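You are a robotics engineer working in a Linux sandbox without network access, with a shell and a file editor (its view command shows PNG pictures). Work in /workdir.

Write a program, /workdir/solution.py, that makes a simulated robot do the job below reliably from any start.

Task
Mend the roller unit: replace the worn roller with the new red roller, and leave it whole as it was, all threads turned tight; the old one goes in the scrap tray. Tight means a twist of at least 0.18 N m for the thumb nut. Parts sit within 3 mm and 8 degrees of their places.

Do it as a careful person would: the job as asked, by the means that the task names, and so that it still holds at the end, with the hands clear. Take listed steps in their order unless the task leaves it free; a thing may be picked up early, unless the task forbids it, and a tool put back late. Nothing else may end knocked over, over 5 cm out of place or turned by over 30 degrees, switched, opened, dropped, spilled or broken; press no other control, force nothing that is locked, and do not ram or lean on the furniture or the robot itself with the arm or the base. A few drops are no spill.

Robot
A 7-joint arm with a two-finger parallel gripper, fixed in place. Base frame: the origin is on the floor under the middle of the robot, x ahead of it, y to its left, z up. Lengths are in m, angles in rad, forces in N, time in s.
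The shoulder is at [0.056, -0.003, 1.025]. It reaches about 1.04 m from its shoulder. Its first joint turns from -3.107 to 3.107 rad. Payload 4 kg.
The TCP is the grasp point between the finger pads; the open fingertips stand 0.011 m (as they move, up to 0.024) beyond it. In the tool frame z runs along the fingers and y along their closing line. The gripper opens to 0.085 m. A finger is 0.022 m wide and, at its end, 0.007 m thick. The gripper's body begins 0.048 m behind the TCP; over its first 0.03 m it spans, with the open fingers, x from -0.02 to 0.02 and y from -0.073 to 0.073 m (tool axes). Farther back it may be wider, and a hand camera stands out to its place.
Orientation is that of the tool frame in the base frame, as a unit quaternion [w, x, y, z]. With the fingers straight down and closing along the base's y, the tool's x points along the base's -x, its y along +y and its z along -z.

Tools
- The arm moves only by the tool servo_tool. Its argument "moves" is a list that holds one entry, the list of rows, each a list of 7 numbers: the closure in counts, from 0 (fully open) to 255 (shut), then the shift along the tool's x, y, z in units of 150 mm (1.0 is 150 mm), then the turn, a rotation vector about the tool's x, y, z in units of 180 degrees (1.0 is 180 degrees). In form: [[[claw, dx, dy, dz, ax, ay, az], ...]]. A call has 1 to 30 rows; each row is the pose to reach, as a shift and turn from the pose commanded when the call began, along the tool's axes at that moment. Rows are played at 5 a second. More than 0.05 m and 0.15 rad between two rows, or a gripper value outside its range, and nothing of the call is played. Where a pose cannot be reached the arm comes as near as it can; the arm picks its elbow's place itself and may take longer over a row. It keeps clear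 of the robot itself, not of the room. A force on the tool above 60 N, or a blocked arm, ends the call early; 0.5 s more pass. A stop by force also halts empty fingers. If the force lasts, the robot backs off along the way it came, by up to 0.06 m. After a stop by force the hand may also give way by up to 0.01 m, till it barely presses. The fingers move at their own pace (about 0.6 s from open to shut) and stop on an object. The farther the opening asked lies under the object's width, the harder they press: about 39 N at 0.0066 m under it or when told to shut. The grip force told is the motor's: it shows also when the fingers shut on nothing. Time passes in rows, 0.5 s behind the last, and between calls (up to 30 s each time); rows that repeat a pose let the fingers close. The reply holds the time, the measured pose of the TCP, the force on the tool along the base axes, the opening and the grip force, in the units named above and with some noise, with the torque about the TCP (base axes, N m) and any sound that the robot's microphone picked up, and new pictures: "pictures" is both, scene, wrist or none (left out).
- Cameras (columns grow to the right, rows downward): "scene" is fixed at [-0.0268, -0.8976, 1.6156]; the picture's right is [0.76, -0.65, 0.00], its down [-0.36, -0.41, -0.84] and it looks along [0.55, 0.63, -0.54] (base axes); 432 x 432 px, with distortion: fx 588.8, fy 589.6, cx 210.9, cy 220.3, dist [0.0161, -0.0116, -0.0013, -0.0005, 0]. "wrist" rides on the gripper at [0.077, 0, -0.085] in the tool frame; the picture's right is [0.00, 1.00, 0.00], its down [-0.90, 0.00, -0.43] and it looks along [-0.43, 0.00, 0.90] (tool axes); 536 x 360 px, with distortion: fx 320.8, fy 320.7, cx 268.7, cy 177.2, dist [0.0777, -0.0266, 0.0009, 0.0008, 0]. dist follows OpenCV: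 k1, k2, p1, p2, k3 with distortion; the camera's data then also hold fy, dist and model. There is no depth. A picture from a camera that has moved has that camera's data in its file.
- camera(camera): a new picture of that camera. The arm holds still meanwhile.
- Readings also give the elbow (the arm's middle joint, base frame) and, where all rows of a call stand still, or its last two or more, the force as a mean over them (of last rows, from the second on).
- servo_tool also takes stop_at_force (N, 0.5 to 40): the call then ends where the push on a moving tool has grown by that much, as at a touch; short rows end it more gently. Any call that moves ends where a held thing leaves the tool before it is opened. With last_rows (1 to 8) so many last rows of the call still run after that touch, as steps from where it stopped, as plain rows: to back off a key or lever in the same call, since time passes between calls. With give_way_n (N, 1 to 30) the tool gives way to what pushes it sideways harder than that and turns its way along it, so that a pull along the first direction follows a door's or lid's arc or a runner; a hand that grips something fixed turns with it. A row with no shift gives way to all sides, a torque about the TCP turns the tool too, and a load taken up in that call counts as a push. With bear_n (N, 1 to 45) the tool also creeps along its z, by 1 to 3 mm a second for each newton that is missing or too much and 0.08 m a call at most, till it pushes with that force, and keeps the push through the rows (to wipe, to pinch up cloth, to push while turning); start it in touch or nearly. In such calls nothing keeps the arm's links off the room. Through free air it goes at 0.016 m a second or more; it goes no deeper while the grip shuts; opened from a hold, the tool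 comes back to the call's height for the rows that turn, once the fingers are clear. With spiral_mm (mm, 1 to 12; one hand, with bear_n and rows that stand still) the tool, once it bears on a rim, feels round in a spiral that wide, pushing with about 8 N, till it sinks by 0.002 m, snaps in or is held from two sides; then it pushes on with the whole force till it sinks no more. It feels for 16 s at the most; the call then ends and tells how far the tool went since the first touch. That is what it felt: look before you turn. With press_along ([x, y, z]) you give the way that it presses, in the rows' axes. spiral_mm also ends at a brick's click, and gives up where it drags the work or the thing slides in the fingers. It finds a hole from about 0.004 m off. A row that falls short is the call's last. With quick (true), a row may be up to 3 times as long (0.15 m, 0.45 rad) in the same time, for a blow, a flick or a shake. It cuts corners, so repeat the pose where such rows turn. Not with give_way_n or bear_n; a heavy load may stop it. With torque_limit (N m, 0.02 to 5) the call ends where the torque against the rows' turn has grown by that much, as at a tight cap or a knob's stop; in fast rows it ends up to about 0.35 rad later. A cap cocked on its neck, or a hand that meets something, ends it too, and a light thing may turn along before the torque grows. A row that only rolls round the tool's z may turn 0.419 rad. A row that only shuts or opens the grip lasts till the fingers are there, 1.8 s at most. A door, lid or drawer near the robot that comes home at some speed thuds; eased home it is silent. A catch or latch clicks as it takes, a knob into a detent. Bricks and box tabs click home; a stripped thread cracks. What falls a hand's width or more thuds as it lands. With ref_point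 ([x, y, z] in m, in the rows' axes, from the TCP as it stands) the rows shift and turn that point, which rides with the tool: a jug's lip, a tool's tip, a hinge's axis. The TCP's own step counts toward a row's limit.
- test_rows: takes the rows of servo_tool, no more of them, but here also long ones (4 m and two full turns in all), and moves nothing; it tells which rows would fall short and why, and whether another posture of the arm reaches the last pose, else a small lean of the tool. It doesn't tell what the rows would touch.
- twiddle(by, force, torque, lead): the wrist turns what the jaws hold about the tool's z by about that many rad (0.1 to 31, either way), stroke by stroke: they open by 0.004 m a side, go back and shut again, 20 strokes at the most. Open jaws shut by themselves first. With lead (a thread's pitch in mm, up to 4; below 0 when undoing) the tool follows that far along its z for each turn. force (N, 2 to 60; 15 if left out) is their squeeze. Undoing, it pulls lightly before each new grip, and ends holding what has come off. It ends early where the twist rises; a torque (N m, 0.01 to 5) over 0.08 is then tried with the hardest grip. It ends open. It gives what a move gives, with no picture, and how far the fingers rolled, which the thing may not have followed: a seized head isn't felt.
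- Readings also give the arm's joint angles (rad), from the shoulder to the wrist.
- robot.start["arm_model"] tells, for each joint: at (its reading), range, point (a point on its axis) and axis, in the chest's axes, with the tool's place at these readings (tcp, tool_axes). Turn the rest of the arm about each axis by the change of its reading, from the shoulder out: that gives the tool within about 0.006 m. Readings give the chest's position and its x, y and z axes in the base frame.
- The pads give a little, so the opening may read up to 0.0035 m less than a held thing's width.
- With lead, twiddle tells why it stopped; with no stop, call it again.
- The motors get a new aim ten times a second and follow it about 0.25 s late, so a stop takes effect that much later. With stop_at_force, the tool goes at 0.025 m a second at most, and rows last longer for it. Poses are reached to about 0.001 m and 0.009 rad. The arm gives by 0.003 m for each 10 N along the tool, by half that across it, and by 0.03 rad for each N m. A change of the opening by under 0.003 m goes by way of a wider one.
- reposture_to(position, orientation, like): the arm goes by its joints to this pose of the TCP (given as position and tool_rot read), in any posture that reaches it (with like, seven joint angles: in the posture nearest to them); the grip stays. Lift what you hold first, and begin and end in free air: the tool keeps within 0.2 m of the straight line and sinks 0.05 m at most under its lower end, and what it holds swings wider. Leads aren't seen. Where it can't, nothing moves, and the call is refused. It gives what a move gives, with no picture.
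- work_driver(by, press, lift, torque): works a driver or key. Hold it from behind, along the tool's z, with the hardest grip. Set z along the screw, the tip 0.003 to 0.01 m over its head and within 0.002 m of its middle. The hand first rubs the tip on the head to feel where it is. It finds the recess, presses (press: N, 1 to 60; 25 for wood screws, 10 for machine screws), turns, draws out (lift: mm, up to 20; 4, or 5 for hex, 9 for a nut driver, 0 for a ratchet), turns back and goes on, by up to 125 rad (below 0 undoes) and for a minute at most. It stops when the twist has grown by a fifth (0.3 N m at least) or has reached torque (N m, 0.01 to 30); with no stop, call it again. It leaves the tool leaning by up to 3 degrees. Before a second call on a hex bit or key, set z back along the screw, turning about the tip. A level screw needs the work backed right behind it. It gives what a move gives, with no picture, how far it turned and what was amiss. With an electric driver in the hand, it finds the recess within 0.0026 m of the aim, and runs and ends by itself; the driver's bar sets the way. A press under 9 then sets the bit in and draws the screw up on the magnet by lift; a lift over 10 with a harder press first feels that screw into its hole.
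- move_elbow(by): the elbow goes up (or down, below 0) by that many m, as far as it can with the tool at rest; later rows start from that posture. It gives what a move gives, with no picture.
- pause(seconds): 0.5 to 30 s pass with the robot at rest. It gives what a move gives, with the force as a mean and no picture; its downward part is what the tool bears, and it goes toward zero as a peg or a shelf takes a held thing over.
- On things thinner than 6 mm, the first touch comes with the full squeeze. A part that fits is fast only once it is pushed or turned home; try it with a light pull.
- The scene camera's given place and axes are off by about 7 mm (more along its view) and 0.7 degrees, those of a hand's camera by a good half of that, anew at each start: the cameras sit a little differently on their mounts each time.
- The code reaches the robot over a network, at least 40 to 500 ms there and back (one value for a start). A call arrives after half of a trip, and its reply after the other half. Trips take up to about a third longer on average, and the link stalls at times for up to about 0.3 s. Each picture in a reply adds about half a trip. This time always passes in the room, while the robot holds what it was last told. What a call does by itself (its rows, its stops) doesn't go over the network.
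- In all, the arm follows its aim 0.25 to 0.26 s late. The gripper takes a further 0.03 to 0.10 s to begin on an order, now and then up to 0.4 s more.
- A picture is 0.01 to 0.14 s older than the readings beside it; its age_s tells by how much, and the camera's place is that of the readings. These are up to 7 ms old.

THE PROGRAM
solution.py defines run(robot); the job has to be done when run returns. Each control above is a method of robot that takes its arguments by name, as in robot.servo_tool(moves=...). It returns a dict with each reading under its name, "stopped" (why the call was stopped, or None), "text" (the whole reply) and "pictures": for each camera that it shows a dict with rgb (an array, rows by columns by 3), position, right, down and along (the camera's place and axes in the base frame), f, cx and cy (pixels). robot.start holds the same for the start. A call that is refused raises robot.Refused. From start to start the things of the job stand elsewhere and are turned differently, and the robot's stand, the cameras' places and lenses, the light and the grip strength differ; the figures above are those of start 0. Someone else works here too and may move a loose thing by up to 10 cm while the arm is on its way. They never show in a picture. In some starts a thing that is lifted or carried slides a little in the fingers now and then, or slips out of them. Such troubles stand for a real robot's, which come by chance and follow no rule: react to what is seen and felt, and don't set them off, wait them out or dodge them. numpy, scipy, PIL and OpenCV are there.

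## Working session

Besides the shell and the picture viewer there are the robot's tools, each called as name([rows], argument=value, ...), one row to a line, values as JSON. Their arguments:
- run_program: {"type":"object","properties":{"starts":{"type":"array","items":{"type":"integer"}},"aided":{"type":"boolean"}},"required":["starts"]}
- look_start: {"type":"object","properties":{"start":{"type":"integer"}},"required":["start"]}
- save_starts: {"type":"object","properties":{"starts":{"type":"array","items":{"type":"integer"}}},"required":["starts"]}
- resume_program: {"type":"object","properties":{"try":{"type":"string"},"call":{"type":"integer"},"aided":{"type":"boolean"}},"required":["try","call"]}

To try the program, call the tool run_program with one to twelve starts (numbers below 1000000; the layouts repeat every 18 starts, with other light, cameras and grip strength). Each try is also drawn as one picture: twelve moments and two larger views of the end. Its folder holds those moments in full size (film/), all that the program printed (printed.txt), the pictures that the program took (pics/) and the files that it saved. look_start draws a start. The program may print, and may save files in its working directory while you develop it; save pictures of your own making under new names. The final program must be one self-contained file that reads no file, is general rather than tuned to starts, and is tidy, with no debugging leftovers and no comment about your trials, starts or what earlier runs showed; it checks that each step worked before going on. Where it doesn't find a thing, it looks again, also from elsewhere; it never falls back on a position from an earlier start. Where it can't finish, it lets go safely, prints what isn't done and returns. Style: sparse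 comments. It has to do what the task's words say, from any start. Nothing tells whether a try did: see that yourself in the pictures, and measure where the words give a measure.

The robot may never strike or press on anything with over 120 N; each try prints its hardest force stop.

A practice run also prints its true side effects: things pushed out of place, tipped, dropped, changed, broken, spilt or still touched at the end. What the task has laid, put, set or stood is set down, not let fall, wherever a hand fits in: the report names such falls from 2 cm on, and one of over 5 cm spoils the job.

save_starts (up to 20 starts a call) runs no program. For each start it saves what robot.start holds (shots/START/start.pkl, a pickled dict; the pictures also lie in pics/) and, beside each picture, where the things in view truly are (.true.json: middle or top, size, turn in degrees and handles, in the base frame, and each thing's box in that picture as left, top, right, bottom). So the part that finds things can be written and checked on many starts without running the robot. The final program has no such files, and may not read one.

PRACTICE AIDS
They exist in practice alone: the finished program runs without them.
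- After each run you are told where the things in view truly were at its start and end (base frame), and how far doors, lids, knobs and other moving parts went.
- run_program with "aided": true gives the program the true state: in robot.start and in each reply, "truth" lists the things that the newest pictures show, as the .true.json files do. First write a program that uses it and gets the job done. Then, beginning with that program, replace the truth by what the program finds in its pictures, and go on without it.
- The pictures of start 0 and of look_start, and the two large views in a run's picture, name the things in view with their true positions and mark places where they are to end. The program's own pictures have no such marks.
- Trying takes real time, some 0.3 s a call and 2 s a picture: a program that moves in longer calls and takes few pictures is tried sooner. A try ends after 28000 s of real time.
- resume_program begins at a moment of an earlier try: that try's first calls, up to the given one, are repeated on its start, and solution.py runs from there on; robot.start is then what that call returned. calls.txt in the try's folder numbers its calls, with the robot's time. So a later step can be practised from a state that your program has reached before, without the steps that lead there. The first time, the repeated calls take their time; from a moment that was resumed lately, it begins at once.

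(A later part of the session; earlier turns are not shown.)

```bash
cd /workdir; cat dev/mock.py; cat dev/mk.sh dev/mk2.sh dev/lg.sh; cat dev/u6.py
```

```text
"""Rough kinematic stand-in for the robot, only to shake out logic errors."""
exec(open('/workdir/dev/tools.py').read())
import sys
LEVEL = 0.74
COL = dict(black=(38,38,42), yellow=(205,170,30), grey=(125,125,128), blue=(40,90,180), red=(190,45,40), brown=(130,88,62), steel=(185,185,185), dark=(52,50,58), white=(220,222,225), tray=(88,92,104), bench=(85,125,105), floor=(45,50,55), finger=(50,50,50))
def bx(lo, hi, c): return ('box', vec(*lo), vec(*hi), COL[c])
def cy(r, z0, z1, c, x=0, y=0): return ('cyl', vec(x-r, y-r, z0), vec(x+r, y+r, z1), COL[c])
def hole(r, z, x=0): return ('cyl', vec(x-r,-r,z-0.0001), vec(x+r,r,z+0.0001), (12,12,12))
SH = dict(
 nut=[cy(.0135,.005,.017,'black'), cy(.0088,0,.005,'black'), hole(.0033,.017), hole(.0033,0)],
 sleeve=[cy(.008,0,.014,'grey'), hole(.0037,.014), hole(.0037,0)],
 collar=[cy(.009,0,.009,'blue'), hole(.0046,.009), hole(.0046,0)],
 red=[cy(.0158,0,.05,'red'), cy(.0075,-.00005,.05005,'steel'), hole(.0046,.0501), hole(.0046,-.0001)],
 worn=[cy(.0158,0,.05,'brown'), cy(.0075,-.00005,.05005,'steel'), hole(.0046,.0501), hole(.0046,-.0001)],
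 guard=[bx(*block(.102,.017,.004),'yellow'), ('box',vec(-.0375,-.007,.004),vec(.0375,.007,.02),(225,190,40)), hole(.0036,.004,.088), hole(.0036,.004,-.088)],
 plate=[bx(*block(.102,.028,.005),'grey'), *(bx(*block(.05,.001,.0165,0,y),'steel') for y in (-.027,.027)), *(hole(.0046,.005,x) for x in SHAFTS), *(hole(.0036,.005,x) for x in STUDS)],
 tray=[bx(*b,'tray') for b in TRAY.blocks])
PROTO = dict(nut=NUT, sleeve=SLEEVE, collar=COLLAR, red=ROLLER, worn=ROLLER, guard=GUARD, plate=PLATE, tray=TRAY)
class Obj:
    def __init__(s, kind, pose, station=None):
        s.kind, s.pose, s.part, s.station, s.thread = kind, pose, PROTO[kind], station, None
    def pts(s, pose=None):
        pose = pose or s.pose
        if s.part.round: return pose.out(np.vstack([circle(s.part.size[0], z)[::3,:3] for z in (0 if s.kind!='nut' else .005, s.part.size[2])]+[circle(.004,0)[::4,:3]]))
        return s.part.points(pose)
class Refused(Exception): pass
class Mock:
    Refused = Refused
    def __init__(s, seed, drop=0.0, slide=0.0, move=0.0):
        s.rng = r = np.random.default_rng(seed); s.drop, s.slide, s.move = drop, slide, move
        s.unit = Pose(vec(r.choice([.56,.66,.71,.71]), r.uniform(-.15,0), LEVEL), spin(PI/2+r.uniform(-.02,.02)))
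        at = lambda k, x: Obj(k, s.unit*Pose(vec(x,0,PROTO[k].seat), np.eye(3)), x)
        w = SHAFTS[r.integers(3)]; s.w = w
        s.objs = [at('nut',.088), at('nut',-.088), at('guard',0), at('sleeve',.088), at('sleeve',-.088), at('plate',0), at('collar',w), at('worn',w)]
        for o in s.objs[:2]: o.thread = 0.0
        s.objs.append(Obj('tray', s.unit*Pose(vec(r.uniform(.24,.36), r.uniform(-.08,.12),0), spin(r.uniform(-.5,.5)))))
        s.objs.append(Obj('red', s.unit*Pose(vec(*[(-.3,-.07),(-.2,.15),(0.0,.09),(-.1,-.075),(-.25,.05)][r.integers(5)],0), np.eye(3))))
        s.frame = [bx(*BASE,'dark'), bx(*block(.102,.028,.026),'grey'), *(cy(.0077,.007,.0075,'steel',x,y) for x,y in product((-.118,.118),(-.026,.026))),
            *(cy(.006,0,.086,'steel',x) for x in STUDS), *(cy(.003,0,STUD_TOP,'steel',x) for x in STUDS), *(cy(.004,0,SHAFT_TOP,'steel',x) for x in SHAFTS),
            *(cy(.0115,.026,.076,'white',x) for x in SHAFTS if x!=w), *(cy(.009,.076,.085,'blue',x) for x in SHAFTS if x!=w)]
        s.leaf = s.unit*Pose(vec(0,-.17,0), turn([.45,0,0]))
        s.tool = Pose(vec(.2462,-.2844,1.1123), tool_axes(0)); s.yaw = 0.0; s.gap = .085; s.held = None; s.clock = 0.; s.calls = 0; s.pics = 0; s.events = []
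        c = np.array([[0,1,0],[-.9024,0,-.4309],[-.4309,0,.9024]]).T
        s.eye0 = Pose(vec(.077,0,-.085), c); s.eye = s.eye0*Pose(r.normal(0,.002,3), turn(r.normal(0,.004,3)))
        s.K = dict(f=320.8, fy=320.7, cx=268.7, cy=177.2, dist=np.array([.0777,-.0266,.0009,.0008,0]))
        u, v = np.meshgrid((np.arange(1072)+.5)/2-.5, (np.arange(720)+.5)/2-.5)
        n = cv2.undistortPoints(np.dstack([u,v]).reshape(-1,1,2), np.array([[320.8,0,268.7],[0,320.7,177.2],[0,0,1]]), s.K['dist']).reshape(720,1072,2)
        s.rays = np.dstack([n, np.ones((720,1072))]).astype(np.float32)
        s.start = s.reply(None, True); s.start['arm_model'] = pickle.load(open('/workdir/shots/0/start.pkl','rb'))['arm_model']; s.start['chest position'] = [0,0,1.025]
    def note(s, t): s.events.append(t); print('[mock]', t)
    def render(s):
        cam = s.tool*s.eye; Z = np.full((720,1072), 1e9, np.float32); im = np.empty((720,1072,3), np.float32); im[:] = COL['floor']
        h, tp = s.gap/2, fingertip(s.gap)
        items = [(ORIGIN, [bx((s.unit.p[0]-.37,-.7,.7),(1.1,.55,LEVEL),'bench')]), (s.unit, s.frame), (s.leaf, [bx((-.16,-.003,0),(.16,0,.29),'white')]),
                 (s.tool, [b for sd in (-1,1) for b in (bx((-.011,min(sd*h,sd*(h+.007)),-.03),(.011,max(sd*h,sd*(h+.007)),tp),'finger'), bx((-.016,min(sd*h,sd*(h+.03)),-.07),(.016,max(sd*h,sd*(h+.03)),tp-.04),'finger'), bx((-.02,min(sd*h,sd*(h+.045)),-.07),(.02,max(sd*h,sd*(h+.045)),tp-.055),'finger'))])]
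        items += [(o.pose, SH[o.kind]) for o in s.objs]
        for pose, shapes in items:
            o = pose.into(cam.p).astype(np.float32); M = (pose.R.T@cam.R).astype(np.float32); light = (vec(.3,.2,.93)@pose.R)
            for kind, lo, hi, col in shapes:
                c = cam.into(pose.out(np.array(list(product(*zip(lo,hi))))))
                if c[:,2].max() < .01: continue
                if c[:,2].min() > .01:
                    n = c[:,:2]/c[:,2:]; uv = np.vstack([n,n*1.08])*641+[537,354]; u0,v0 = np.clip(uv.min(0)-6,0,[1072,720]).astype(int); u1,v1 = np.clip(uv.max(0)+6,0,[1072,720]).astype(int)
                    if u1<=u0 or v1<=v0: continue
                else: u0,v0,u1,v1 = 0,0,1072,720
                d = s.rays[v0:v1,u0:u1]@M.T+np.float32(1e-9); t0 = (lo.astype(np.float32)-o)/d; t1 = (hi.astype(np.float32)-o)/d; a, b = np.minimum(t0,t1), np.maximum(t0,t1)
                if kind=='box':
                    t = np.maximum(np.maximum(a[...,0],a[...,1]),a[...,2]); e = np.minimum(np.minimum(b[...,0],b[...,1]),b[...,2])
                    sh = np.where(t==a[...,2], abs(light[2]), np.where(t==a[...,1], abs(light[1]), abs(light[0])))
                else:
                    q = o[:2]-(lo+hi)[:2]/2; A = d[...,0]**2+d[...,1]**2; B = d[...,0]*q[0]+d[...,1]*q[1]; D = B*B-A*(q@q-((hi-lo)[0]/2)**2); sq = np.sqrt(np.maximum(D,0))
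                    t = np.maximum((-B-sq)/A, a[...,2]); e = np.where(D>0, np.minimum((-B+sq)/A, b[...,2]), -1); sh = np.where(t==a[...,2], .6+.4*abs(light[2]), .3)
                m = (t<e)&(t>.01)&(t<Z[v0:v1,u0:u1]); Z[v0:v1,u0:u1][m] = t[m]; im[v0:v1,u0:u1][m] = (.55+.5*sh[m])[:,None]*vec(*col)
        im = cv2.GaussianBlur(cv2.resize(im,(536,360),interpolation=cv2.INTER_AREA),(0,0),.6)+s.rng.normal(0,1.0,(360,536,3))
        g = s.tool*s.eye0; s.pics += 1
        return dict(rgb=np.clip(im,0,255).astype(np.uint8), position=g.p, right=g.R[:,0], down=g.R[:,1], along=g.R[:,2], **s.K)
    def mid(s): return PI+np.arctan2(s.tool.p[1]+.003, s.tool.p[0]-.056)
    def reply(s, stopped, pic=False):
        s.calls += 1
        if s.calls > 6000: raise RuntimeError('budget')
        x,y,z,w = Rotation.from_matrix(s.tool.R).as_quat()
        return {'truth':[dict(name=o.kind,centre=np.round(o.pose.p,4),yaw=round(o.pose.heading,2),tilt=round(o.pose.R[2,2],1)) for o in s.objs if o.station is None], 'position':np.round(s.tool.p,4).tolist(), 'tool_rot':[w,x,y,z], 'finger_gap':s.gap, 'joint angles':[0]*6+[s.yaw-s.mid()], 'stopped':stopped, 'text':str(stopped), 'clock':s.clock, 'grasp_force':0, 'contact_force':[0,0,0], 'moment':[0,0,s.__dict__.get('mz',0)], 'pictures':{'wrist':s.render()} if pic else {}}
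    def reposture_to(s, position, orientation, like=None):
        w,x,y,z = orientation; s.tool = Pose(vec(*position), Rotation.from_quat([x,y,z,w]).as_matrix()); s.yaw = yaw_of(s.tool.R)%(2*PI); s.clock += 12
        return s.reply(None)
    def pause(s, seconds): s.clock += seconds; return s.reply(None)
    def solids(s, skip):
        out = [(n, Box(s.unit, lo, hi)) for n,(k,lo,hi,c) in enumerate(s.frame)]+[('leaflet',Box(s.leaf,(-.16,-.003,0),(.16,0,.29))), ('bench',Box(ORIGIN,(0,-1,0),(2,1,LEVEL)))]
        for o in s.objs:
            if o is not skip: out += [(o.kind, Box(o.pose, lo*vec(k,k,1), hi*vec(k,k,1))) for kind,lo,hi,c in SH[o.kind] if hi[2]-lo[2]>.001 for k in [.85 if kind=='cyl' else 1]]
        return out
    def pin(s, o, pose):
        """Station if the part is lined up with its pins."""
        q = s.unit.into(pose.p)
        if pose.R[2,2]<.99 or o.kind=='tray': return None
        for x in (0,) if not o.part.round else STUDS if o.kind in ('nut','sleeve') else (s.w,):
            if np.hypot(q[0]-x,q[1]) < .0022 and (o.part.round or abs(wrap(pose.heading-s.unit.heading,PI))<.02): return x
    def floor(s, o, x):
        below = dict(nut=('guard',), guard=('sleeve',), sleeve=('plate',), plate=(), collar=('red','worn'), red=(), worn=())[o.kind]
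        if below and not any(p.kind in below and p.station is not None for p in s.objs): s.note('BAD nothing under '+o.kind) if 'BAD nothing under '+o.kind not in s.events else 0
        return LEVEL+o.part.seat+(THREAD_LENGTH if o.kind=='nut' else 0)
    def top(s, o): return LEVEL+(STUD_TOP if o.kind in ('nut','sleeve','guard','plate') else SHAFT_TOP)
    def blocked(s, tool):
        o = s.held; pts = tool.out(s.hp)
        if norm(tool.out(-UP*.31)-vec(.0556,-.003,1.025))>.735: return 'BAD out of reach'
        if o:
            pose = tool*s.grip; x = s.pin(o, pose)
            if o.thread is not None:
                if abs(tool.p[2]-s.z0-(o.thread-s.t0))>.0022: return 'thread'
            elif o.station is not None and x is None and pose.p[2]<s.top(o): return 'BAD sideways on studs'
            elif x is not None:
                if pose.p[2] < s.floor(o,x)-.0005: return 'seat'
            else: pts = np.vstack([pts, o.pts(pose)])
        lo, hi = pts.min(0), pts.max(0)
        for n,b in s.sol:
            if (b.pose.p-norm(b.half)<hi).all() and (b.pose.p+norm(b.half)>lo).all() and b.top>lo[2] and b.distance(pts).min() < -.0004: return 'hit %s'%n
    def land(s, o, scatter):
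        r = s.rng; mid = o.pose.out(UP*o.part.middle); x = s.pin(o, o.pose)
        if x is not None and o.pose.p[2]<s.top(o)+.005:
            o.pose = s.unit*Pose(vec(x,0,s.floor(o,x)-LEVEL), np.eye(3)); o.station = x; return
        o.station = None; rests = o.part.rests()
        for k in range(300):
            if scatter: axes, h = rests[r.choice([0,0,len(rests)-1,r.integers(len(rests)),r.integers(len(rests))])]; axes = axes if o.part.round else spin(o.pose.heading+r.normal(0,.3))
            else:
                axes = o.part.settled(o.pose, 0).R; h = 0
            p = mid+(r.normal(0,.01+.001*k,3) if scatter else 0); pose = Pose(p-axes[:,2]*o.part.middle, axes)
            fl = LEVEL+(TRAY_FLOOR if s.objs[8].part.boxes(s.objs[8].pose)[0].plan_distance(p)<0 else 0)
            fall = o.pts(pose)[:,2].min()-fl; pose.p[2] -= fall; fall = o.pts()[:,2].min()-fl
            if not scatter:
                if fall>.004: s.note('BAD let fall %s %.3f'%(o.kind,fall)); return s.land(o, True)
                break
            if min(b.distance(o.pts(pose)+UP*.001).min() for n,b in s.solids(o)) > 0: break
        o.pose = pose
        if scatter: s.note('landed %s at %s R22 %.1f'%(o.kind, np.round(s.unit.into(pose.p),3), pose.R[2,2]))
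    def claw(s, want):
        if s.held:
            if want>s.gap+.001:
                o, s.held = s.held, None
                if o.thread is None: s.land(o, False)
                s.gap = want
            return
        if want<s.gap:
            best = None
            for o in s.objs:
                if o.kind=='tray': continue
                q = np.vstack([s.tool.into(Box(o.pose,lo,hi).points(.002)) for k,lo,hi,c in SH[o.kind]]) if not o.part.round else s.tool.into(o.pose.out(np.vstack([circle(o.part.size[0],z)[:,:3] for z in np.linspace(.005*(o.kind=='nut'),o.part.size[2],12)])))
                q = q[(abs(q[:,0])<.011)&(q[:,2]<fingertip(o.part.width))&(q[:,2]>-.03)&(abs(q[:,1])<s.gap/2+.0005)]
                if len(q) and np.ptp(q[:,1])>want and (best is None or np.ptp(q[:,1])>best[0]): best = (np.ptp(q[:,1]), (q[:,1].max()+q[:,1].min())/2, o)
            if best:
                w, c, o = best
                if o.station is None:
                    o.pose = o.pose.shifted(-s.tool.R[:,1]*c)
                    if not o.part.round or abs(o.pose.R[2,2])<.5: o.pose = Pose(o.pose.p, spin(wrap(yaw_of(s.tool.R)-o.pose.heading, PI/2))@o.pose.R)
                s.held, s.grip, s.gap, s.z0, s.t0 = o, s.tool.inverse()*o.pose, w-.001, s.tool.p[2], o.thread
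                return
        s.gap = want
    def step(s, goal, limit=None):
        a = s.tool; rv = rotvec_of(a.R.T@goal.R); n = int(max(1, norm(goal.p-a.p)/(.001 if norm(goal.p-a.p)<.006 else .003)))
        for k in range(1,n+1):
            t = Pose(a.p+(goal.p-a.p)*k/n, a.R@turn(rv*k/n)); why = s.blocked(t)
            if why: return why
            dy = wrap(yaw_of(t.R)-yaw_of(s.tool.R)); s.yaw += dy; s.tool = t; o = s.held
            if abs(s.yaw-s.mid())>3.05: s.note('BAD wrist limit')
            if o and o.kind=='nut' and o.thread is None and dy<-.05 and s.pin(o,o.pose) is not None and o.pose.p[2]<LEVEL+NUT.seat+THREAD_LENGTH+.0006: o.thread = s.t0 = THREAD_LENGTH; s.z0 = t.p[2]
            if o and o.thread is not None:
                o.thread += dy/2/PI*.001; o.station = s.pin(o,o.pose); o.pose = Pose(s.unit.out([o.station,0,NUT.seat+o.thread]), (t*s.grip).R)
                s.mz = max(0,-o.thread)*3600
                if o.thread>THREAD_LENGTH: o.thread = None
                elif o.thread<0 and dy<0 and limit: o.thread = max(o.thread,-limit/3600); s.mz = -o.thread*3600; return 'torque'
            elif o:
                o.pose = t*s.grip; o.station = s.pin(o,o.pose) if o.pose.p[2]<s.top(o) else None
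    def servo_tool(s, moves, pictures=None, stop_at_force=None, bear_n=None, spiral_mm=None, torque_limit=None, **kw):
        rows = np.array(moves[0]); assert 1<=len(rows)<=30 and rows.shape[1]==7, rows.shape
        base = s.tool; goals = [base*Pose(r[1:4]*.15, turn(r[4:]*PI)) for r in rows]
        for a,b in zip([base]+goals, goals):
            rv = rotvec_of(a.R.T@b.R)
            if norm(a.p-b.p)>.05 or norm(rv)>(.419 if norm(rv[:2])<1e-4 else .15): raise Refused('row too long %.3f %.3f'%(norm(a.p-b.p),norm(rv)))
        s.clock += .8; why = None
        if not s.held and s.rng.random()<s.move and norm(goals[-1].p-base.p)>.08:
            o = s.objs[s.rng.integers(len(s.objs))]
            if o.station is None:
                p = o.pose.shifted(spin(s.rng.uniform(0,7))@vec(s.rng.uniform(.04,.1),0,0))
                if min(b.distance(o.pts(p)+UP*.03).min() for n,b in s.solids(o))>.015 and min(b.distance(o.pts(p)+UP*.003).min() for n,b in s.solids(o) if n!='bench')>.015 and not any(q.kind=='worn' and norm(q.pose.p-s.objs[8].pose.p)<.06 and o.kind in('tray','worn') for q in s.objs): o.pose = p; s.note('moved '+o.kind)
        for r,g in zip(rows, goals):
            s.claw(WIDEST*(1-r[0]/255)); s.hp = hand_points(s.gap); s.sol = s.solids(s.held)
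            if bear_n:
                for _ in range(20):
                    if s.step(s.tool.shifted(-UP*.0002)): break
                g = Pose(s.tool.p, g.R)
            s.clock += max(.2, norm(g.p-s.tool.p)/.025 if stop_at_force else 0)
            why = s.step(g, torque_limit)
            if why:
                if why!='torque' and not stop_at_force or 'BAD' in why: s.note('BAD crash: '+why)
                break
            o = s.held
            if o and o.station is None and not stop_at_force and norm(r[1:4])>.1:
                if s.rng.random()<s.drop:
                    s.note('slipped '+o.kind); s.held = None; s.land(o, True); s.gap = 0; why = 'held thing left'; break
                if s.rng.random()<s.slide: s.note('slid '+o.kind); s.grip.p += vec(s.rng.normal(0,.002),0,s.rng.uniform(0,.004))
        return s.reply(why, pictures=='wrist')
    def twiddle(s, by, force, torque, lead):
        g = s.gap; s.claw(0); o = s.held; s.clock += 5
        if not o or o.thread is None: s.note('BAD twiddle on nothing'); return s.reply(None)
        o.thread -= by/2/PI*.001; done = o.thread<-torque/3600; o.thread = max(o.thread,-torque/3600); o.pose.p[2] = LEVEL+NUT.seat+o.thread; s.claw(.0416)
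        return s.reply('the twist at the wrist rose to the torque asked for' if done else None)
    def verdict(s):
        ok = all(o.station is not None for o in s.objs if o.kind not in ('worn','tray')) and all(o.thread is not None and o.thread<-.18/3600 for o in s.objs[:2]) and norm((s.objs[7].pose.p-s.objs[8].pose.p)[:2])<.05
        return ok, [e for e in s.events if 'BAD' in e]
if __name__=='__main__':
    import traceback
    kw = dict(a.split('=') for a in sys.argv[1:] if '=' in a)
    for seed in [int(a) for a in sys.argv[1:] if '=' not in a]:
        os.makedirs('/tmp/mock%d'%seed, exist_ok=True); os.chdir('/tmp/mock%d'%seed); os.system('rm -f *.pkl')
        for f in sorted(glob.glob('/workdir/dev/src/[25]*.py')): exec(compile(open(f).read(), f, 'exec'))
        exec(open('/workdir/dev/harness.py').read()); CFG['budget']=4000
        m = Mock(seed, **{k:float(v) for k,v in kw.items()}); t = time.time()
        try: run(m)
        except Exception: traceback.print_exc(file=sys.stdout); cv2.imwrite('/tmp/mock_%d.png'%seed, m.render()['rgb'][:,:,::-1])
        builtins.print('SEED', seed, m.verdict(), 'clock %.0f calls %d pics %d real %.0f'%(m.clock, m.calls, m.pics, time.time()-t), flush=True)
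#!/bin/bash
# mk.sh "seedsA" "seedsB" options
cd /workdir; export OMP_NUM_THREADS=1; a=$1; b=$2; shift; shift
(timeout 560 python3 dev/mock.py $a "$@" | grep -v ^done > /tmp/m1.txt) & (timeout 560 python3 dev/mock.py $b "$@" | grep -v ^done > /tmp/m2.txt); wait; cat /tmp/m1.txt /tmp/m2.txt | cut -c1-170
#!/bin/bash
cd /workdir; export OMP_NUM_THREADS=1; a=$1; n=$2; shift; shift
(timeout 560 python3 dev/mock2.py $a $((a+n)) "$@" > /tmp/m1.txt 2>&1) & (timeout 560 python3 dev/mock2.py $((a+n)) $((a+2*n)) "$@" > /tmp/m2.txt 2>&1); wait; cat /tmp/m1.txt /tmp/m2.txt | cut -c1-230
#!/bin/bash
# lg.sh run from to : log lines between two clock values, shortened
awk -v a=$2 -v b=$3 '/^[0-9]+ [0-9.]+ /{t=$2} t>=a && t<=b' /workdir/runs/$1/log.txt | sed 's/joints allow a turn.*//; s/mean force: [^]]*]//; s/stopped in row \([0-9]*\): the force.*/force r\1/; s/<transfer//; s/stop_at_force/saf/; s/ M \[[^,]*,[^,]*,/ Mz[/; s/ j7 [-0-9.]*//' | sed "s/{'pictures': 'wrist'}//" | cut -c1-${4:-210}
exec(open('/workdir/dev/u5.py').read().split("if __name__")[0])
def balanced(view,outline,pose,blockers=(),eps=3.0):
    points, uv, n = view.trace(outline, pose, blockers)
    a=view.agreement(uv,n); s=a.sum()/max(len(points),50)
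    w=(n@np.array([np.cos(np.arange(0,PI,PI/12)),np.sin(np.arange(0,PI,PI/12))]))**K
    return s, float(((a@w+eps*s*.5)/(w.sum(0)+eps)).min())
def solid(view,part,pose):
    pts=np.vstack([part.contour(-0.003)+UP*z for z in np.linspace(.2,.8,3)*part.size[2]])
    return float(view.share(part.colour,pose.out(pts))), float(view.share('bench',pose.out(pts)))
if __name__=='__main__':
    D=pickle.load(open('/tmp/fp1.pkl','rb')); cache={}; rows=[]
    for f,name,s,p,R,true in D:
        if f not in cache: v=load(f); cache={f:(v,bench_of(v))}
        v,b=cache[f]; part=[q for q in b.parts if q.name==name][0]; pose=Pose(p,R); ob=b.obstacles(part)
        near=norm(pose.out(UP*part.middle)-part.pose.out(UP*part.middle))<.02
        r=[]
        for K in (2,6,12): r.append(balanced(v,part.outline,pose,ob)[1])
        rows.append((name,2 if true else 1 if near else 0,s,*r,*solid(v,part,pose),f,p,R))
    pickle.dump(rows,open('/tmp/rows.pkl','wb'))
    for name in sorted({r[0] for r in rows}):
        for k in (2,1,0):
            A=np.array([r[2:8] for r in rows if r[0]==name and r[1]==k])
            if len(A): print(name[:12].ljust(12),['far ','near','true'][k],'%4d'%len(A),' | '.join(' '.join('%.2f'%x for x in np.percentile(c,[0,5,50] if k==2 else [50,95,100])) for c in A.T))
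```

```bash
cd /workdir; grep -E "^##" runs/009_start0/log.txt | cut -c1-100; dev/lg.sh 009_start0 1570 1640 200 | grep -v PIC
```

```text
## 87 done: find the unit, the tray and the red roller
## 253 left thumb nut: it slipped out of the fingers
## 438 done: take off the left thumb nut
## 606 done: take off the right thumb nut
## 637 done: take off the finger guard
## 666 done: take off the left spacer sleeve
## 699 done: take off the right spacer sleeve
## 734 done: take off the top plate
## 740 done: tell which roller is worn
## 768 done: take off the thrust collar
## 813 done: put the worn roller in the scrap tray
## 872 done: fit the red roller
## 901 done: fit the thrust collar
## 931 done: fit the top plate
## 948 right spacer sleeve: it slipped out of the fingers
## 985 right spacer sleeve: it slipped out of the fingers
## 1041 done: fit the right spacer sleeve
## 1070 done: fit the left spacer sleeve
## 1089 finger guard: it has slid in the fingers
## 1119 finger guard: it has slid in the fingers
## 1150 finger guard: it has slid in the fingers
## 1180 finger guard: it has slid in the fingers
## 1211 finger guard: it has slid in the fingers
## 1241 finger guard: it has slid in the fingers
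## 1271 finger guard: it has slid in the fingers
## 1302 finger guard: it has slid in the fingers
## 1350 done: fit the finger guard
## 1527 done: fit the right thumb nut
593 1571.0 feel<screw_on<insert 8 {'saf': 5} [0.7092, -0.0608, 0.8792] yaw -1.333 tilt 0.002 F [1.9, 3.1, 0.6] Mz[ 0.02] gap 0.0282 39.0  
594 1577.4 roll<screw_on<insert 10 {'bear_n': 5, 'torque_limit': 0.25} [0.7092, -0.0639, 0.877] yaw 1.152 tilt 0.009 F [-1.4, -1.1, 4.9] Mz[ 0.06] gap 0.0282 38.3  
595 1580.2 feel<nut_comes_away<screw_on<insert 10 {'saf': 6} [0.7088, -0.063, 0.88] yaw 1.150 tilt 0.003 F [2.9, -2.4, -2.4] Mz[ -0.01] gap 0.0282 39.0  
596 1585.3 roll<wind_back<screw_on<insert 11  [0.709, -0.0628, 0.8828] yaw -1.324 tilt 0.004 F [0.5, 0.0, 0.5] Mz[ 0.0] gap 0.0387 0.1  
597 1586.2 wind_back<screw_on<insert 1  [0.7103, -0.0604, 0.8853] yaw -1.327 tilt 0.004 F [-0.5, -0.7, -0.2] Mz[ 0.03] gap 0.0387 0.1  
598 1590.6 roll<screw_on<insert 11 {'torque_limit': 0.12} [0.7102, -0.0619, 0.8847] yaw 1.141 tilt 0.002 F [0.0, -0.2, 2.8] Mz[ -0.03] gap 0.024 0.1  
599 1595.1 roll<wind_back<screw_on<insert 11  [0.7098, -0.0621, 0.8843] yaw -1.323 tilt 0.000 F [0.6, -0.3, 0.4] Mz[ 0.01] gap 0.0385 0.1  
600 1595.9 wind_back<screw_on<insert 1  [0.7107, -0.0624, 0.8814] yaw -1.327 tilt 0.000 F [0.0, -0.5, -0.5] Mz[ -0.01] gap 0.0385 0.1  
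601 1597.9 roll<screw_on<insert 11 {'torque_limit': 0.12} [0.7112, -0.0607, 0.885] yaw -2.032 tilt 0.002 F [-1.1, 0.8, 0.9] Mz[ 0.0] gap 0.0231 0.1 STOP stopped in row 4: the held thing left the tool;
602 1599.7 roll<wind_back<screw_on<insert 3  [0.7121, -0.0623, 0.8848] yaw -1.333 tilt 0.002 F [-0.2, 0.3, 0.7] Mz[ -0.01] gap 0.0392 0.1  
603 1600.6 wind_back<screw_on<insert 1  [0.7093, -0.0628, 0.8826] yaw -1.333 tilt 0.002 F [-0.2, 0.2, -0.3] Mz[ -0.01] gap 0.0392 0.0  
604 1605.2 roll<screw_on<insert 11 {'torque_limit': 0.12} [0.7095, -0.0636, 0.8846] yaw 1.146 tilt 0.004 F [-0.7, -0.9, 4.0] Mz[ -0.03] gap 0.0244 0.1  
605 1610.2 roll<wind_back<screw_on<insert 11  [0.7081, -0.062, 0.8819] yaw -1.321 tilt 0.004 F [0.0, 0.2, 0.6] Mz[ -0.01] gap 0.0393 0.0  
606 1611.3 wind_back<screw_on<insert 1  [0.7091, -0.0609, 0.8809] yaw -1.333 tilt 0.002 F [0.9, -0.1, 0.1] Mz[ -0.03] gap 0.0393 0.1  
607 1615.6 roll<screw_on<insert 11 {'torque_limit': 0.12} [0.7089, -0.0627, 0.8812] yaw 1.155 tilt 0.002 F [-0.1, -0.9, 1.6] Mz[ 0.03] gap 0.0282 18.0  
608 1620.0 roll<wind_back<screw_on<insert 11  [0.7105, -0.0617, 0.879] yaw -1.328 tilt 0.002 F [-0.2, -0.3, 1.2] Mz[ 0.01] gap 0.0387 0.1  
609 1620.8 wind_back<screw_on<insert 1  [0.7114, -0.0617, 0.8813] yaw -1.333 tilt 0.003 F [-0.1, 0.9, -0.4] Mz[ -0.04] gap 0.0387 0.1  
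610 1625.2 roll<screw_on<insert 11 {'torque_limit': 0.12} [0.7102, -0.0615, 0.8819] yaw 1.152 tilt 0.003 F [-0.6, 0.0, -0.8] Mz[ 0.0] gap 0.0276 15.0  
611 1629.6 roll<wind_back<screw_on<insert 11  [0.7105, -0.0616, 0.8812] yaw -1.324 tilt 0.002 F [-0.3, -1.1, -0.6] Mz[ 0.01] gap 0.0388 0.0  
612 1630.5 wind_back<screw_on<insert 1  [0.7096, -0.0623, 0.8809] yaw -1.330 tilt 0.003 F [-0.2, 0.4, -0.6] Mz[ 0.0] gap 0.0388 0.0  
613 1634.8 roll<screw_on<insert 11 {'torque_limit': 0.12} [0.7104, -0.0623, 0.8807] yaw 1.148 tilt 0.004 F [0.6, 0.0, 1.9] Mz[ -0.03] gap 0.0276 14.7  
614 1639.2 roll<wind_back<screw_on<insert 11  [0.7093, -0.0627, 0.88] yaw -1.320 tilt 0.003 F [-0.1, 0.6, -0.1] Mz[ 0.0] gap 0.0387 0.0  
615 1640.0 wind_back<screw_on<insert 1  [0.7085, -0.0617, 0.8799] yaw -1.333 tilt 0.004 F [-0.4, 0.8, -0.1] Mz[ -0.04] gap 0.0387 0.1  
```

```bash
cd /workdir; for r in 009_start12 009_start7 009_start14 008_start0 008_start3 008_start5 008_start11; do echo == $r; grep -E "^##" runs/$r/log.txt | grep -v done | cut -c1-110 | head -12; grep -E "^##" runs/$r/log.txt | tail -1 | cut -c1-100; done; cat shots/0/*true.json 2>/dev/null | head -c 100; ls shots | head -30
```

```text
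== 009_start12
## 891 finger guard: it has slid in the fingers
## 1117 left thumb nut: it has slid in the fingers
## 1379 done: check the scrap tray
== 009_start7
## 829 finger guard: it has slid in the fingers
## 860 finger guard: it has slid in the fingers
## 891 finger guard: it has slid in the fingers
## 924 finger guard: it has slid in the fingers
## 954 finger guard: it slipped out of the fingers
## 1268 Stopped: the finger guard is not to be found
## 1268 Not done: fit the finger guard; fit the right thumb nut; fit the left thumb nut; tighten the
== 009_start14
## 716 red roller: the arm falls short
## 726 red roller: the arm falls short
## 735 red roller: the arm falls short
## 744 red roller: the arm falls short
## 754 red roller: the arm falls short
## 764 red roller: the arm falls short
## 773 red roller: the arm falls short
## 783 red roller: the arm falls short
## 792 red roller: the arm falls short
## 802 red roller: the arm falls short
## 802 Stopped: the red roller did not get there in 12 attempts
## 802 Not done: fit the red roller; fit the thrust collar; fit the top plate; fit the right spacer 
== 008_start0
## 628 Stopped: row 1 steps farther than a row can; nothing moved
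## 628 Not done: fit the red roller; fit the thrust collar; fit the top plate; fit the right spacer 
== 008_start3
## 739 right spacer sleeve: it has slid in the fingers
## 794 right spacer sleeve: it has slid in the fingers
## 882 left spacer sleeve: it has slid in the fingers
## 1300 done: check the finished unit
== 008_start5
## 1126 done: check the finished unit
== 008_start11
## 952 right thumb nut: it has slid in the fingers
## 1360 done: check the finished unit
0
1
10
11
12
13
14
15
16
17
2
3
4
5
6
7
8
9
```

```bash
cd /workdir; dev/lg.sh 009_start0 1545 1582 260 | grep -v PIC; echo; dev/lg.sh 009_start0 1640 2010 200 | grep -v -e PIC -e wind_back | cut -c1-190 | head -70
```

```text
583 1545.2 travel<insert 24  [0.6342, -0.0964, 0.8743] yaw -2.427 tilt 0.006 F [-0.2, -0.3, -0.8] Mz[ -0.03] gap 0.0282 39.1  
584 1548.0 travel<insert 11  [0.71, -0.0603, 0.8941] yaw -1.333 tilt 0.002 F [0.6, -0.4, 0.2] Mz[ 0.02] gap 0.0282 39.1  
585 1548.9 look<gauge<insert 1  [0.7099, -0.0606, 0.8942] yaw -1.333 tilt 0.002 F [-0.1, 0.0, -0.5] Mz[ 0.01] gap 0.0282 38.9   
     ev gauge left thumb nut 0.52 [ 0.7102 -0.0599  0.8662] h -1.333 up 1.00
586 1550.1 settle<insert 1  [0.709, -0.0631, 0.8909] yaw -1.325 tilt 0.000 F [-0.1, 0.0, -0.5] Mz[ 0.01] gap 0.0282 39.2  
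587 1553.2 feel<insert 12 {'saf': 5} [0.7094, -0.0609, 0.8799] yaw -1.325 tilt 0.002 F [1.1, 1.4, 0.2] Mz[ -0.02] gap 0.0282 38.8  
588 1559.6 roll<screw_on<insert 10 {'bear_n': 5, 'torque_limit': 0.25} [0.7095, -0.0644, 0.8769] yaw 1.148 tilt 0.002 F [1.4, -0.3, 4.6] Mz[ 0.01] gap 0.0282 38.2  
589 1562.3 feel<nut_comes_away<screw_on<insert 10 {'saf': 6} [0.7093, -0.063, 0.8833] yaw 1.150 tilt 0.002 F [-0.2, -0.6, -1.2] Mz[ 0.01] gap 0.0282 38.5  
590 1566.9 roll<screw_on<insert 10  [0.7096, -0.0611, 0.8819] yaw -1.321 tilt 0.006 F [-0.4, 2.6, 0.2] Mz[ -0.02] gap 0.0282 38.5  
591 1567.8 settle<screw_on<insert 1  [0.7094, -0.0608, 0.8831] yaw -1.328 tilt 0.003 F [1.7, 3.2, -1.0] Mz[ 0.03] gap 0.0282 39.3  
592 1568.7 settle<screw_on<insert 1  [0.7094, -0.0606, 0.8843] yaw -1.328 tilt 0.003 F [2.5, 1.6, -1.0] Mz[ 0.0] gap 0.0282 38.9  
593 1571.0 feel<screw_on<insert 8 {'saf': 5} [0.7092, -0.0608, 0.8792] yaw -1.333 tilt 0.002 F [1.9, 3.1, 0.6] Mz[ 0.02] gap 0.0282 39.0  
594 1577.4 roll<screw_on<insert 10 {'bear_n': 5, 'torque_limit': 0.25} [0.7092, -0.0639, 0.877] yaw 1.152 tilt 0.009 F [-1.4, -1.1, 4.9] Mz[ 0.06] gap 0.0282 38.3  
595 1580.2 feel<nut_comes_away<screw_on<insert 10 {'saf': 6} [0.7088, -0.063, 0.88] yaw 1.150 tilt 0.003 F [2.9, -2.4, -2.4] Mz[ -0.01] gap 0.0282 39.0  

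616 1644.4 roll<screw_on<insert 11 {'torque_limit': 0.12} [0.7091, -0.0618, 0.88] yaw 1.146 tilt 0.004 F [1.8, -2.7, -0.3] Mz[ 0.0] gap 0.0267 11.0  
619 1654.1 roll<screw_on<insert 11 {'torque_limit': 0.12} [0.7101, -0.0614, 0.8796] yaw 1.146 tilt 0.003 F [0.1, -0.5, 2.2] Mz[ -0.01] gap 0.0265 12.3  
622 1663.7 roll<screw_on<insert 11 {'torque_limit': 0.12} [0.7093, -0.0618, 0.8781] yaw 1.148 tilt 0.002 F [0.1, -1.7, -0.2] Mz[ 0.0] gap 0.0264 11.6  
625 1673.3 roll<screw_on<insert 11 {'torque_limit': 0.12} [0.7092, -0.0616, 0.8779] yaw 1.148 tilt 0.004 F [1.4, 0.3, 0.5] Mz[ 0.0] gap 0.027 11.3  
628 1683.0 roll<screw_on<insert 11 {'torque_limit': 0.12} [0.7103, -0.0617, 0.8782] yaw 1.146 tilt 0.004 F [0.0, 2.3, 2.8] Mz[ -0.01] gap 0.0268 12.0  
631 1692.7 roll<screw_on<insert 11 {'torque_limit': 0.12} [0.7099, -0.0623, 0.877] yaw 1.150 tilt 0.004 F [0.4, 0.5, 0.1] Mz[ 0.02] gap 0.0267 14.0  
634 1702.3 roll<screw_on<insert 11 {'torque_limit': 0.12} [0.7099, -0.0617, 0.8771] yaw 1.145 tilt 0.003 F [-0.9, -0.2, -0.2] Mz[ 0.0] gap 0.0269 11.8  
637 1711.8 roll<screw_on<insert 11 {'torque_limit': 0.12} [0.7107, -0.0613, 0.8771] yaw 1.152 tilt 0.002 F [-0.7, 2.5, 2.3] Mz[ -0.03] gap 0.0266 13.8  
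640 1721.5 roll<screw_on<insert 11 {'torque_limit': 0.12} [0.7094, -0.0611, 0.8775] yaw 1.153 tilt 0.002 F [0.8, -0.2, -0.1] Mz[ -0.03] gap 0.0269 14.0  
643 1731.2 roll<screw_on<insert 11 {'torque_limit': 0.12} [0.7094, -0.0618, 0.8763] yaw 1.148 tilt 0.002 F [0.8, -1.0, 0.1] Mz[ -0.02] gap 0.0267 12.1  
644 1732.5 fingers<screw_on<insert 2  [0.7094, -0.0619, 0.8762] yaw 1.148 tilt 0.002 F [0.3, -0.4, 0.2] Mz[ 0.02] gap 0.0411 0.0   
645 1734.4 travel<see_on_studs<locate 6  [0.7106, -0.061, 0.9127] yaw 1.568 tilt 0.003 F [-0.6, 0.2, 0.0] Mz[ 0.02] gap 0.0411 0.1  
646 1735.3 look<see_on_studs<locate 1  [0.7106, -0.0609, 0.9126] yaw 1.568 tilt 0.003 F [0.8, -0.4, 0.8] Mz[ -0.06] gap 0.0411 0.1   
     ev see_on_studs left thumb nut 0.80 [ 0.7093 -0.0614  0.8438] h 1.572 up 1.00
647 1738.3 feel<close_on<pick 10 {'saf': 6} [0.7087, -0.0627, 0.8727] yaw 1.568 tilt 0.003 F [0.3, 0.1, 0.2] Mz[ -0.01] gap 0.0411 0.1  
648 1739.2 settle<close_on<pick 1  [0.7091, -0.0613, 0.8707] yaw 1.576 tilt 0.003 F [0.0, 0.9, -0.8] Mz[ 0.03] gap 0.0411 0.0  
649 1740.1 settle<close_on<pick 1  [0.7088, -0.0621, 0.8725] yaw 1.576 tilt 0.003 F [0.0, -0.3, -0.4] Mz[ 0.0] gap 0.0411 0.1  
650 1741.0 settle<close_on<pick 1  [0.7096, -0.0611, 0.8716] yaw 1.576 tilt 0.003 F [-0.9, -0.5, 1.1] Mz[ 0.01] gap 0.0411 0.0  
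651 1742.3 fingers<close_on<pick 2  [0.7099, -0.0611, 0.8729] yaw 1.568 tilt 0.003 F [0.4, 1.2, 2.5] Mz[ -0.03] gap 0.0275 38.5   
652 1744.2 feel<lift<pick 6 {'saf': 8} [0.7106, -0.0616, 0.8925] yaw 1.568 tilt 0.003 F [-0.6, -0.3, 0.4] Mz[ -0.01] gap 0.0275 39.0  
653 1749.9 travel<insert 24  [0.7104, -0.0623, 0.8966] yaw -2.204 tilt 0.006 F [-0.1, -0.1, 0.3] Mz[ 0.0] gap 0.0275 38.7  
654 1752.4 travel<insert 9  [0.7109, -0.0631, 0.8964] yaw -1.337 tilt 0.002 F [0.1, -0.2, -0.7] Mz[ -0.03] gap 0.0275 39.1  
655 1753.3 look<gauge<insert 1  [0.711, -0.0629, 0.8967] yaw -1.337 tilt 0.002 F [-0.7, 0.7, 0.3] Mz[ -0.03] gap 0.0275 38.4   
     ev gauge left thumb nut 0.59 [ 0.7112 -0.0627  0.8676] h -1.337 up 1.00
656 1754.4 settle<insert 1  [0.7104, -0.0625, 0.8927] yaw -1.337 tilt 0.002 F [0.0, 0.2, 0.2] Mz[ -0.02] gap 0.0275 38.9  
657 1755.3 settle<insert 1  [0.7095, -0.0618, 0.8929] yaw -1.328 tilt 0.003 F [0.1, -0.1, -0.7] Mz[ 0.01] gap 0.0275 38.9  
658 1758.6 feel<insert 13 {'saf': 5} [0.7089, -0.0618, 0.8813] yaw -1.328 tilt 0.002 F [1.3, -0.8, 0.7] Mz[ 0.01] gap 0.0275 38.8  
659 1765.0 roll<screw_on<insert 10 {'bear_n': 5, 'torque_limit': 0.25} [0.7095, -0.0612, 0.8728] yaw 1.148 tilt 0.006 F [2.4, -0.2, 4.5] Mz[ -0.01] gap 0.0275 38.8  
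660 1767.3 feel<nut_comes_away<screw_on<insert 10 {'saf': 6} [0.7096, -0.0611, 0.8729] yaw 1.146 tilt 0.006 F [2.0, -1.1, 0.5] Mz[ 0.0] gap 0.0275 38.9 STOP force r8
663 1777.2 roll<screw_on<insert 11 {'torque_limit': 0.12} [0.71, -0.062, 0.8846] yaw 1.136 tilt 0.008 F [-0.7, 1.2, 2.8] Mz[ 0.0] gap 0.0236 0.6  
666 1788.2 roll<screw_on<insert 11 {'torque_limit': 0.12} [0.7098, -0.0625, 0.8847] yaw 1.141 tilt 0.004 F [0.5, -1.9, 5.3] Mz[ -0.01] gap 0.0236 0.8  
669 1796.3 roll<screw_on<insert 11 {'torque_limit': 0.12} [0.7102, -0.0616, 0.8842] yaw -2.702 tilt 0.002 F [0.4, 0.6, -0.8] Mz[ 0.01] gap 0.0266 0.0 STOP stopped in row 6: the held thing le
672 1808.4 roll<screw_on<insert 11 {'torque_limit': 0.12} [0.7097, -0.0646, 0.8845] yaw 1.148 tilt 0.004 F [-0.6, -1.5, 4.5] Mz[ 0.02] gap 0.0241 0.0  
675 1818.5 roll<screw_on<insert 11 {'torque_limit': 0.12} [0.7102, -0.062, 0.8807] yaw 1.148 tilt 0.002 F [-1.4, -1.8, 1.0] Mz[ -0.02] gap 0.0275 13.9  
678 1828.0 roll<screw_on<insert 11 {'torque_limit': 0.12} [0.7105, -0.0612, 0.881] yaw 1.148 tilt 0.004 F [-0.5, 0.9, 1.1] Mz[ 0.01] gap 0.0275 14.5  
681 1837.6 roll<screw_on<insert 11 {'torque_limit': 0.12} [0.7094, -0.062, 0.8797] yaw 1.146 tilt 0.006 F [0.4, -3.9, 0.8] Mz[ 0.01] gap 0.0277 15.0  
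684 1847.2 roll<screw_on<insert 11 {'torque_limit': 0.12} [0.7098, -0.062, 0.8796] yaw 1.145 tilt 0.003 F [0.2, 0.4, -0.2] Mz[ -0.02] gap 0.0278 14.9  
687 1857.0 roll<screw_on<insert 11 {'torque_limit': 0.12} [0.7099, -0.0618, 0.8789] yaw 1.148 tilt 0.002 F [0.8, -0.3, 0.1] Mz[ -0.01] gap 0.0278 15.0  
690 1866.8 roll<screw_on<insert 11 {'torque_limit': 0.12} [0.7106, -0.0612, 0.8784] yaw 1.146 tilt 0.002 F [0.5, 1.7, -0.1] Mz[ -0.02] gap 0.0275 14.6  
693 1876.6 roll<screw_on<insert 11 {'torque_limit': 0.12} [0.7096, -0.062, 0.8771] yaw 1.148 tilt 0.002 F [-0.3, 0.5, 2.2] Mz[ 0.0] gap 0.0272 14.1  
696 1886.3 roll<screw_on<insert 11 {'torque_limit': 0.12} [0.7097, -0.0625, 0.877] yaw 1.150 tilt 0.002 F [0.4, 0.2, 2.5] Mz[ -0.03] gap 0.0268 12.7  
699 1896.0 roll<screw_on<insert 11 {'torque_limit': 0.12} [0.7091, -0.0623, 0.8763] yaw 1.146 tilt 0.002 F [2.8, -2.4, 1.8] Mz[ 0.0] gap 0.0269 11.6  
702 1905.7 roll<screw_on<insert 11 {'torque_limit': 0.12} [0.7095, -0.0612, 0.8771] yaw 1.142 tilt 0.003 F [2.4, -1.4, 0.3] Mz[ 0.0] gap 0.0265 10.9  
705 1915.2 roll<screw_on<insert 11 {'torque_limit': 0.12} [0.7095, -0.0621, 0.8772] yaw 1.152 tilt 0.006 F [1.5, 0.7, 1.7] Mz[ 0.0] gap 0.0267 11.4  
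708 1924.9 roll<screw_on<insert 11 {'torque_limit': 0.12} [0.7093, -0.0621, 0.8765] yaw 1.153 tilt 0.002 F [1.2, 1.0, 0.2] Mz[ 0.01] gap 0.0269 14.5  
709 1926.2 fingers<screw_on<insert 2  [0.7091, -0.0624, 0.8763] yaw 1.152 tilt 0.000 F [0.7, 0.6, 0.5] Mz[ 0.0] gap 0.0413 0.0   
710 1928.1 travel<see_on_studs<locate 6  [0.7106, -0.0621, 0.9132] yaw 1.569 tilt 0.003 F [0.8, 0.5, -0.3] Mz[ 0.0] gap 0.0413 0.1  
711 1929.0 look<see_on_studs<locate 1  [0.7103, -0.0625, 0.9126] yaw 1.568 tilt 0.000 F [1.2, -1.0, 0.4] Mz[ -0.05] gap 0.0413 0.0   
     ev see_on_studs left thumb nut 0.84 [ 0.7092 -0.0617  0.8435] h 1.572 up 1.00
712 1932.2 feel<close_on<pick 11 {'saf': 6} [0.7088, -0.061, 0.872] yaw 1.576 tilt 0.002 F [-0.1, -0.9, 0.7] Mz[ 0.0] gap 0.0413 0.1  
713 1933.2 settle<close_on<pick 1  [0.709, -0.0617, 0.871] yaw 1.576 tilt 0.000 F [-0.7, 0.3, 0.1] Mz[ -0.01] gap 0.0413 0.0  
714 1934.5 fingers<close_on<pick 2  [0.7094, -0.0618, 0.8732] yaw 1.568 tilt 0.000 F [0.2, 0.3, 3.3] Mz[ -0.02] gap 0.0274 38.8   
715 1936.4 feel<lift<pick 6 {'saf': 8} [0.7093, -0.0634, 0.8933] yaw 1.568 tilt 0.003 F [-0.9, -0.6, 0.1] Mz[ -0.01] gap 0.0274 39.0  
716 1942.1 travel<insert 24  [0.7107, -0.0624, 0.8963] yaw -2.211 tilt 0.003 F [-0.1, 0.0, -0.5] Mz[ 0.03] gap 0.0274 38.8  
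717 1944.6 travel<insert 9  [0.709, -0.0622, 0.8957] yaw -1.335 tilt 0.002 F [0.6, 0.0, -0.4] Mz[ -0.02] gap 0.0274 38.6  
718 1945.5 look<gauge<insert 1  [0.709, -0.0621, 0.8955] yaw -1.335 tilt 0.002 F [0.3, -0.1, 0.4] Mz[ 0.02] gap 0.0274 39.4   
     ev gauge left thumb nut 0.63 [ 0.7094 -0.0624  0.8657] h -1.335 up 1.00
719 1946.6 settle<insert 1  [0.7094, -0.0608, 0.8927] yaw -1.335 tilt 0.002 F [-0.8, -0.1, 0.3] Mz[ -0.04] gap 0.0274 38.6  
720 1947.5 settle<insert 1  [0.7089, -0.0621, 0.8929] yaw -1.327 tilt 0.002 F [-0.6, 0.3, 0.5] Mz[ 0.02] gap 0.0274 38.7  
721 1950.6 feel<insert 12 {'saf': 5} [0.71, -0.0619, 0.8817] yaw -1.327 tilt 0.002 F [-0.6, 0.4, 0.1] Mz[ 0.01] gap 0.0274 39.2  
722 1957.0 roll<screw_on<insert 10 {'bear_n': 5, 'torque_limit': 0.25} [0.7102, -0.0621, 0.8732] yaw 1.146 tilt 0.006 F [0.0, -1.5, 2.3] Mz[ 0.0] gap 0.0274 38.6  
723 1959.7 feel<nut_comes_away<screw_on<insert 10 {'saf': 6} [0.7098, -0.0621, 0.8779] yaw 1.150 tilt 0.004 F [0.2, 0.7, 0.6] Mz[ 0.03] gap 0.0274 39.4  
726 1969.5 roll<screw_on<insert 11 {'torque_limit': 0.12} [0.7103, -0.0609, 0.8848] yaw 1.146 tilt 0.004 F [0.2, 0.8, 4.8] Mz[ 0.0] gap 0.0235 0.3  
729 1979.8 roll<screw_on<insert 11 {'torque_limit': 0.12} [0.7105, -0.0626, 0.8822] yaw 1.146 tilt 0.003 F [-0.3, 0.3, 0.1] Mz[ 0.01] gap 0.0278 19.0  
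732 1989.5 roll<screw_on<insert 11 {'torque_limit': 0.12} [0.7107, -0.0619, 0.882] yaw 1.150 tilt 0.004 F [0.6, -0.1, 0.2] Mz[ -0.06] gap 0.028 18.3  
735 1999.2 roll<screw_on<insert 11 {'torque_limit': 0.12} [0.71, -0.0617, 0.8814] yaw 1.148 tilt 0.004 F [-0.2, -1.1, 3.7] Mz[ -0.03] gap 0.028 18.0  
```

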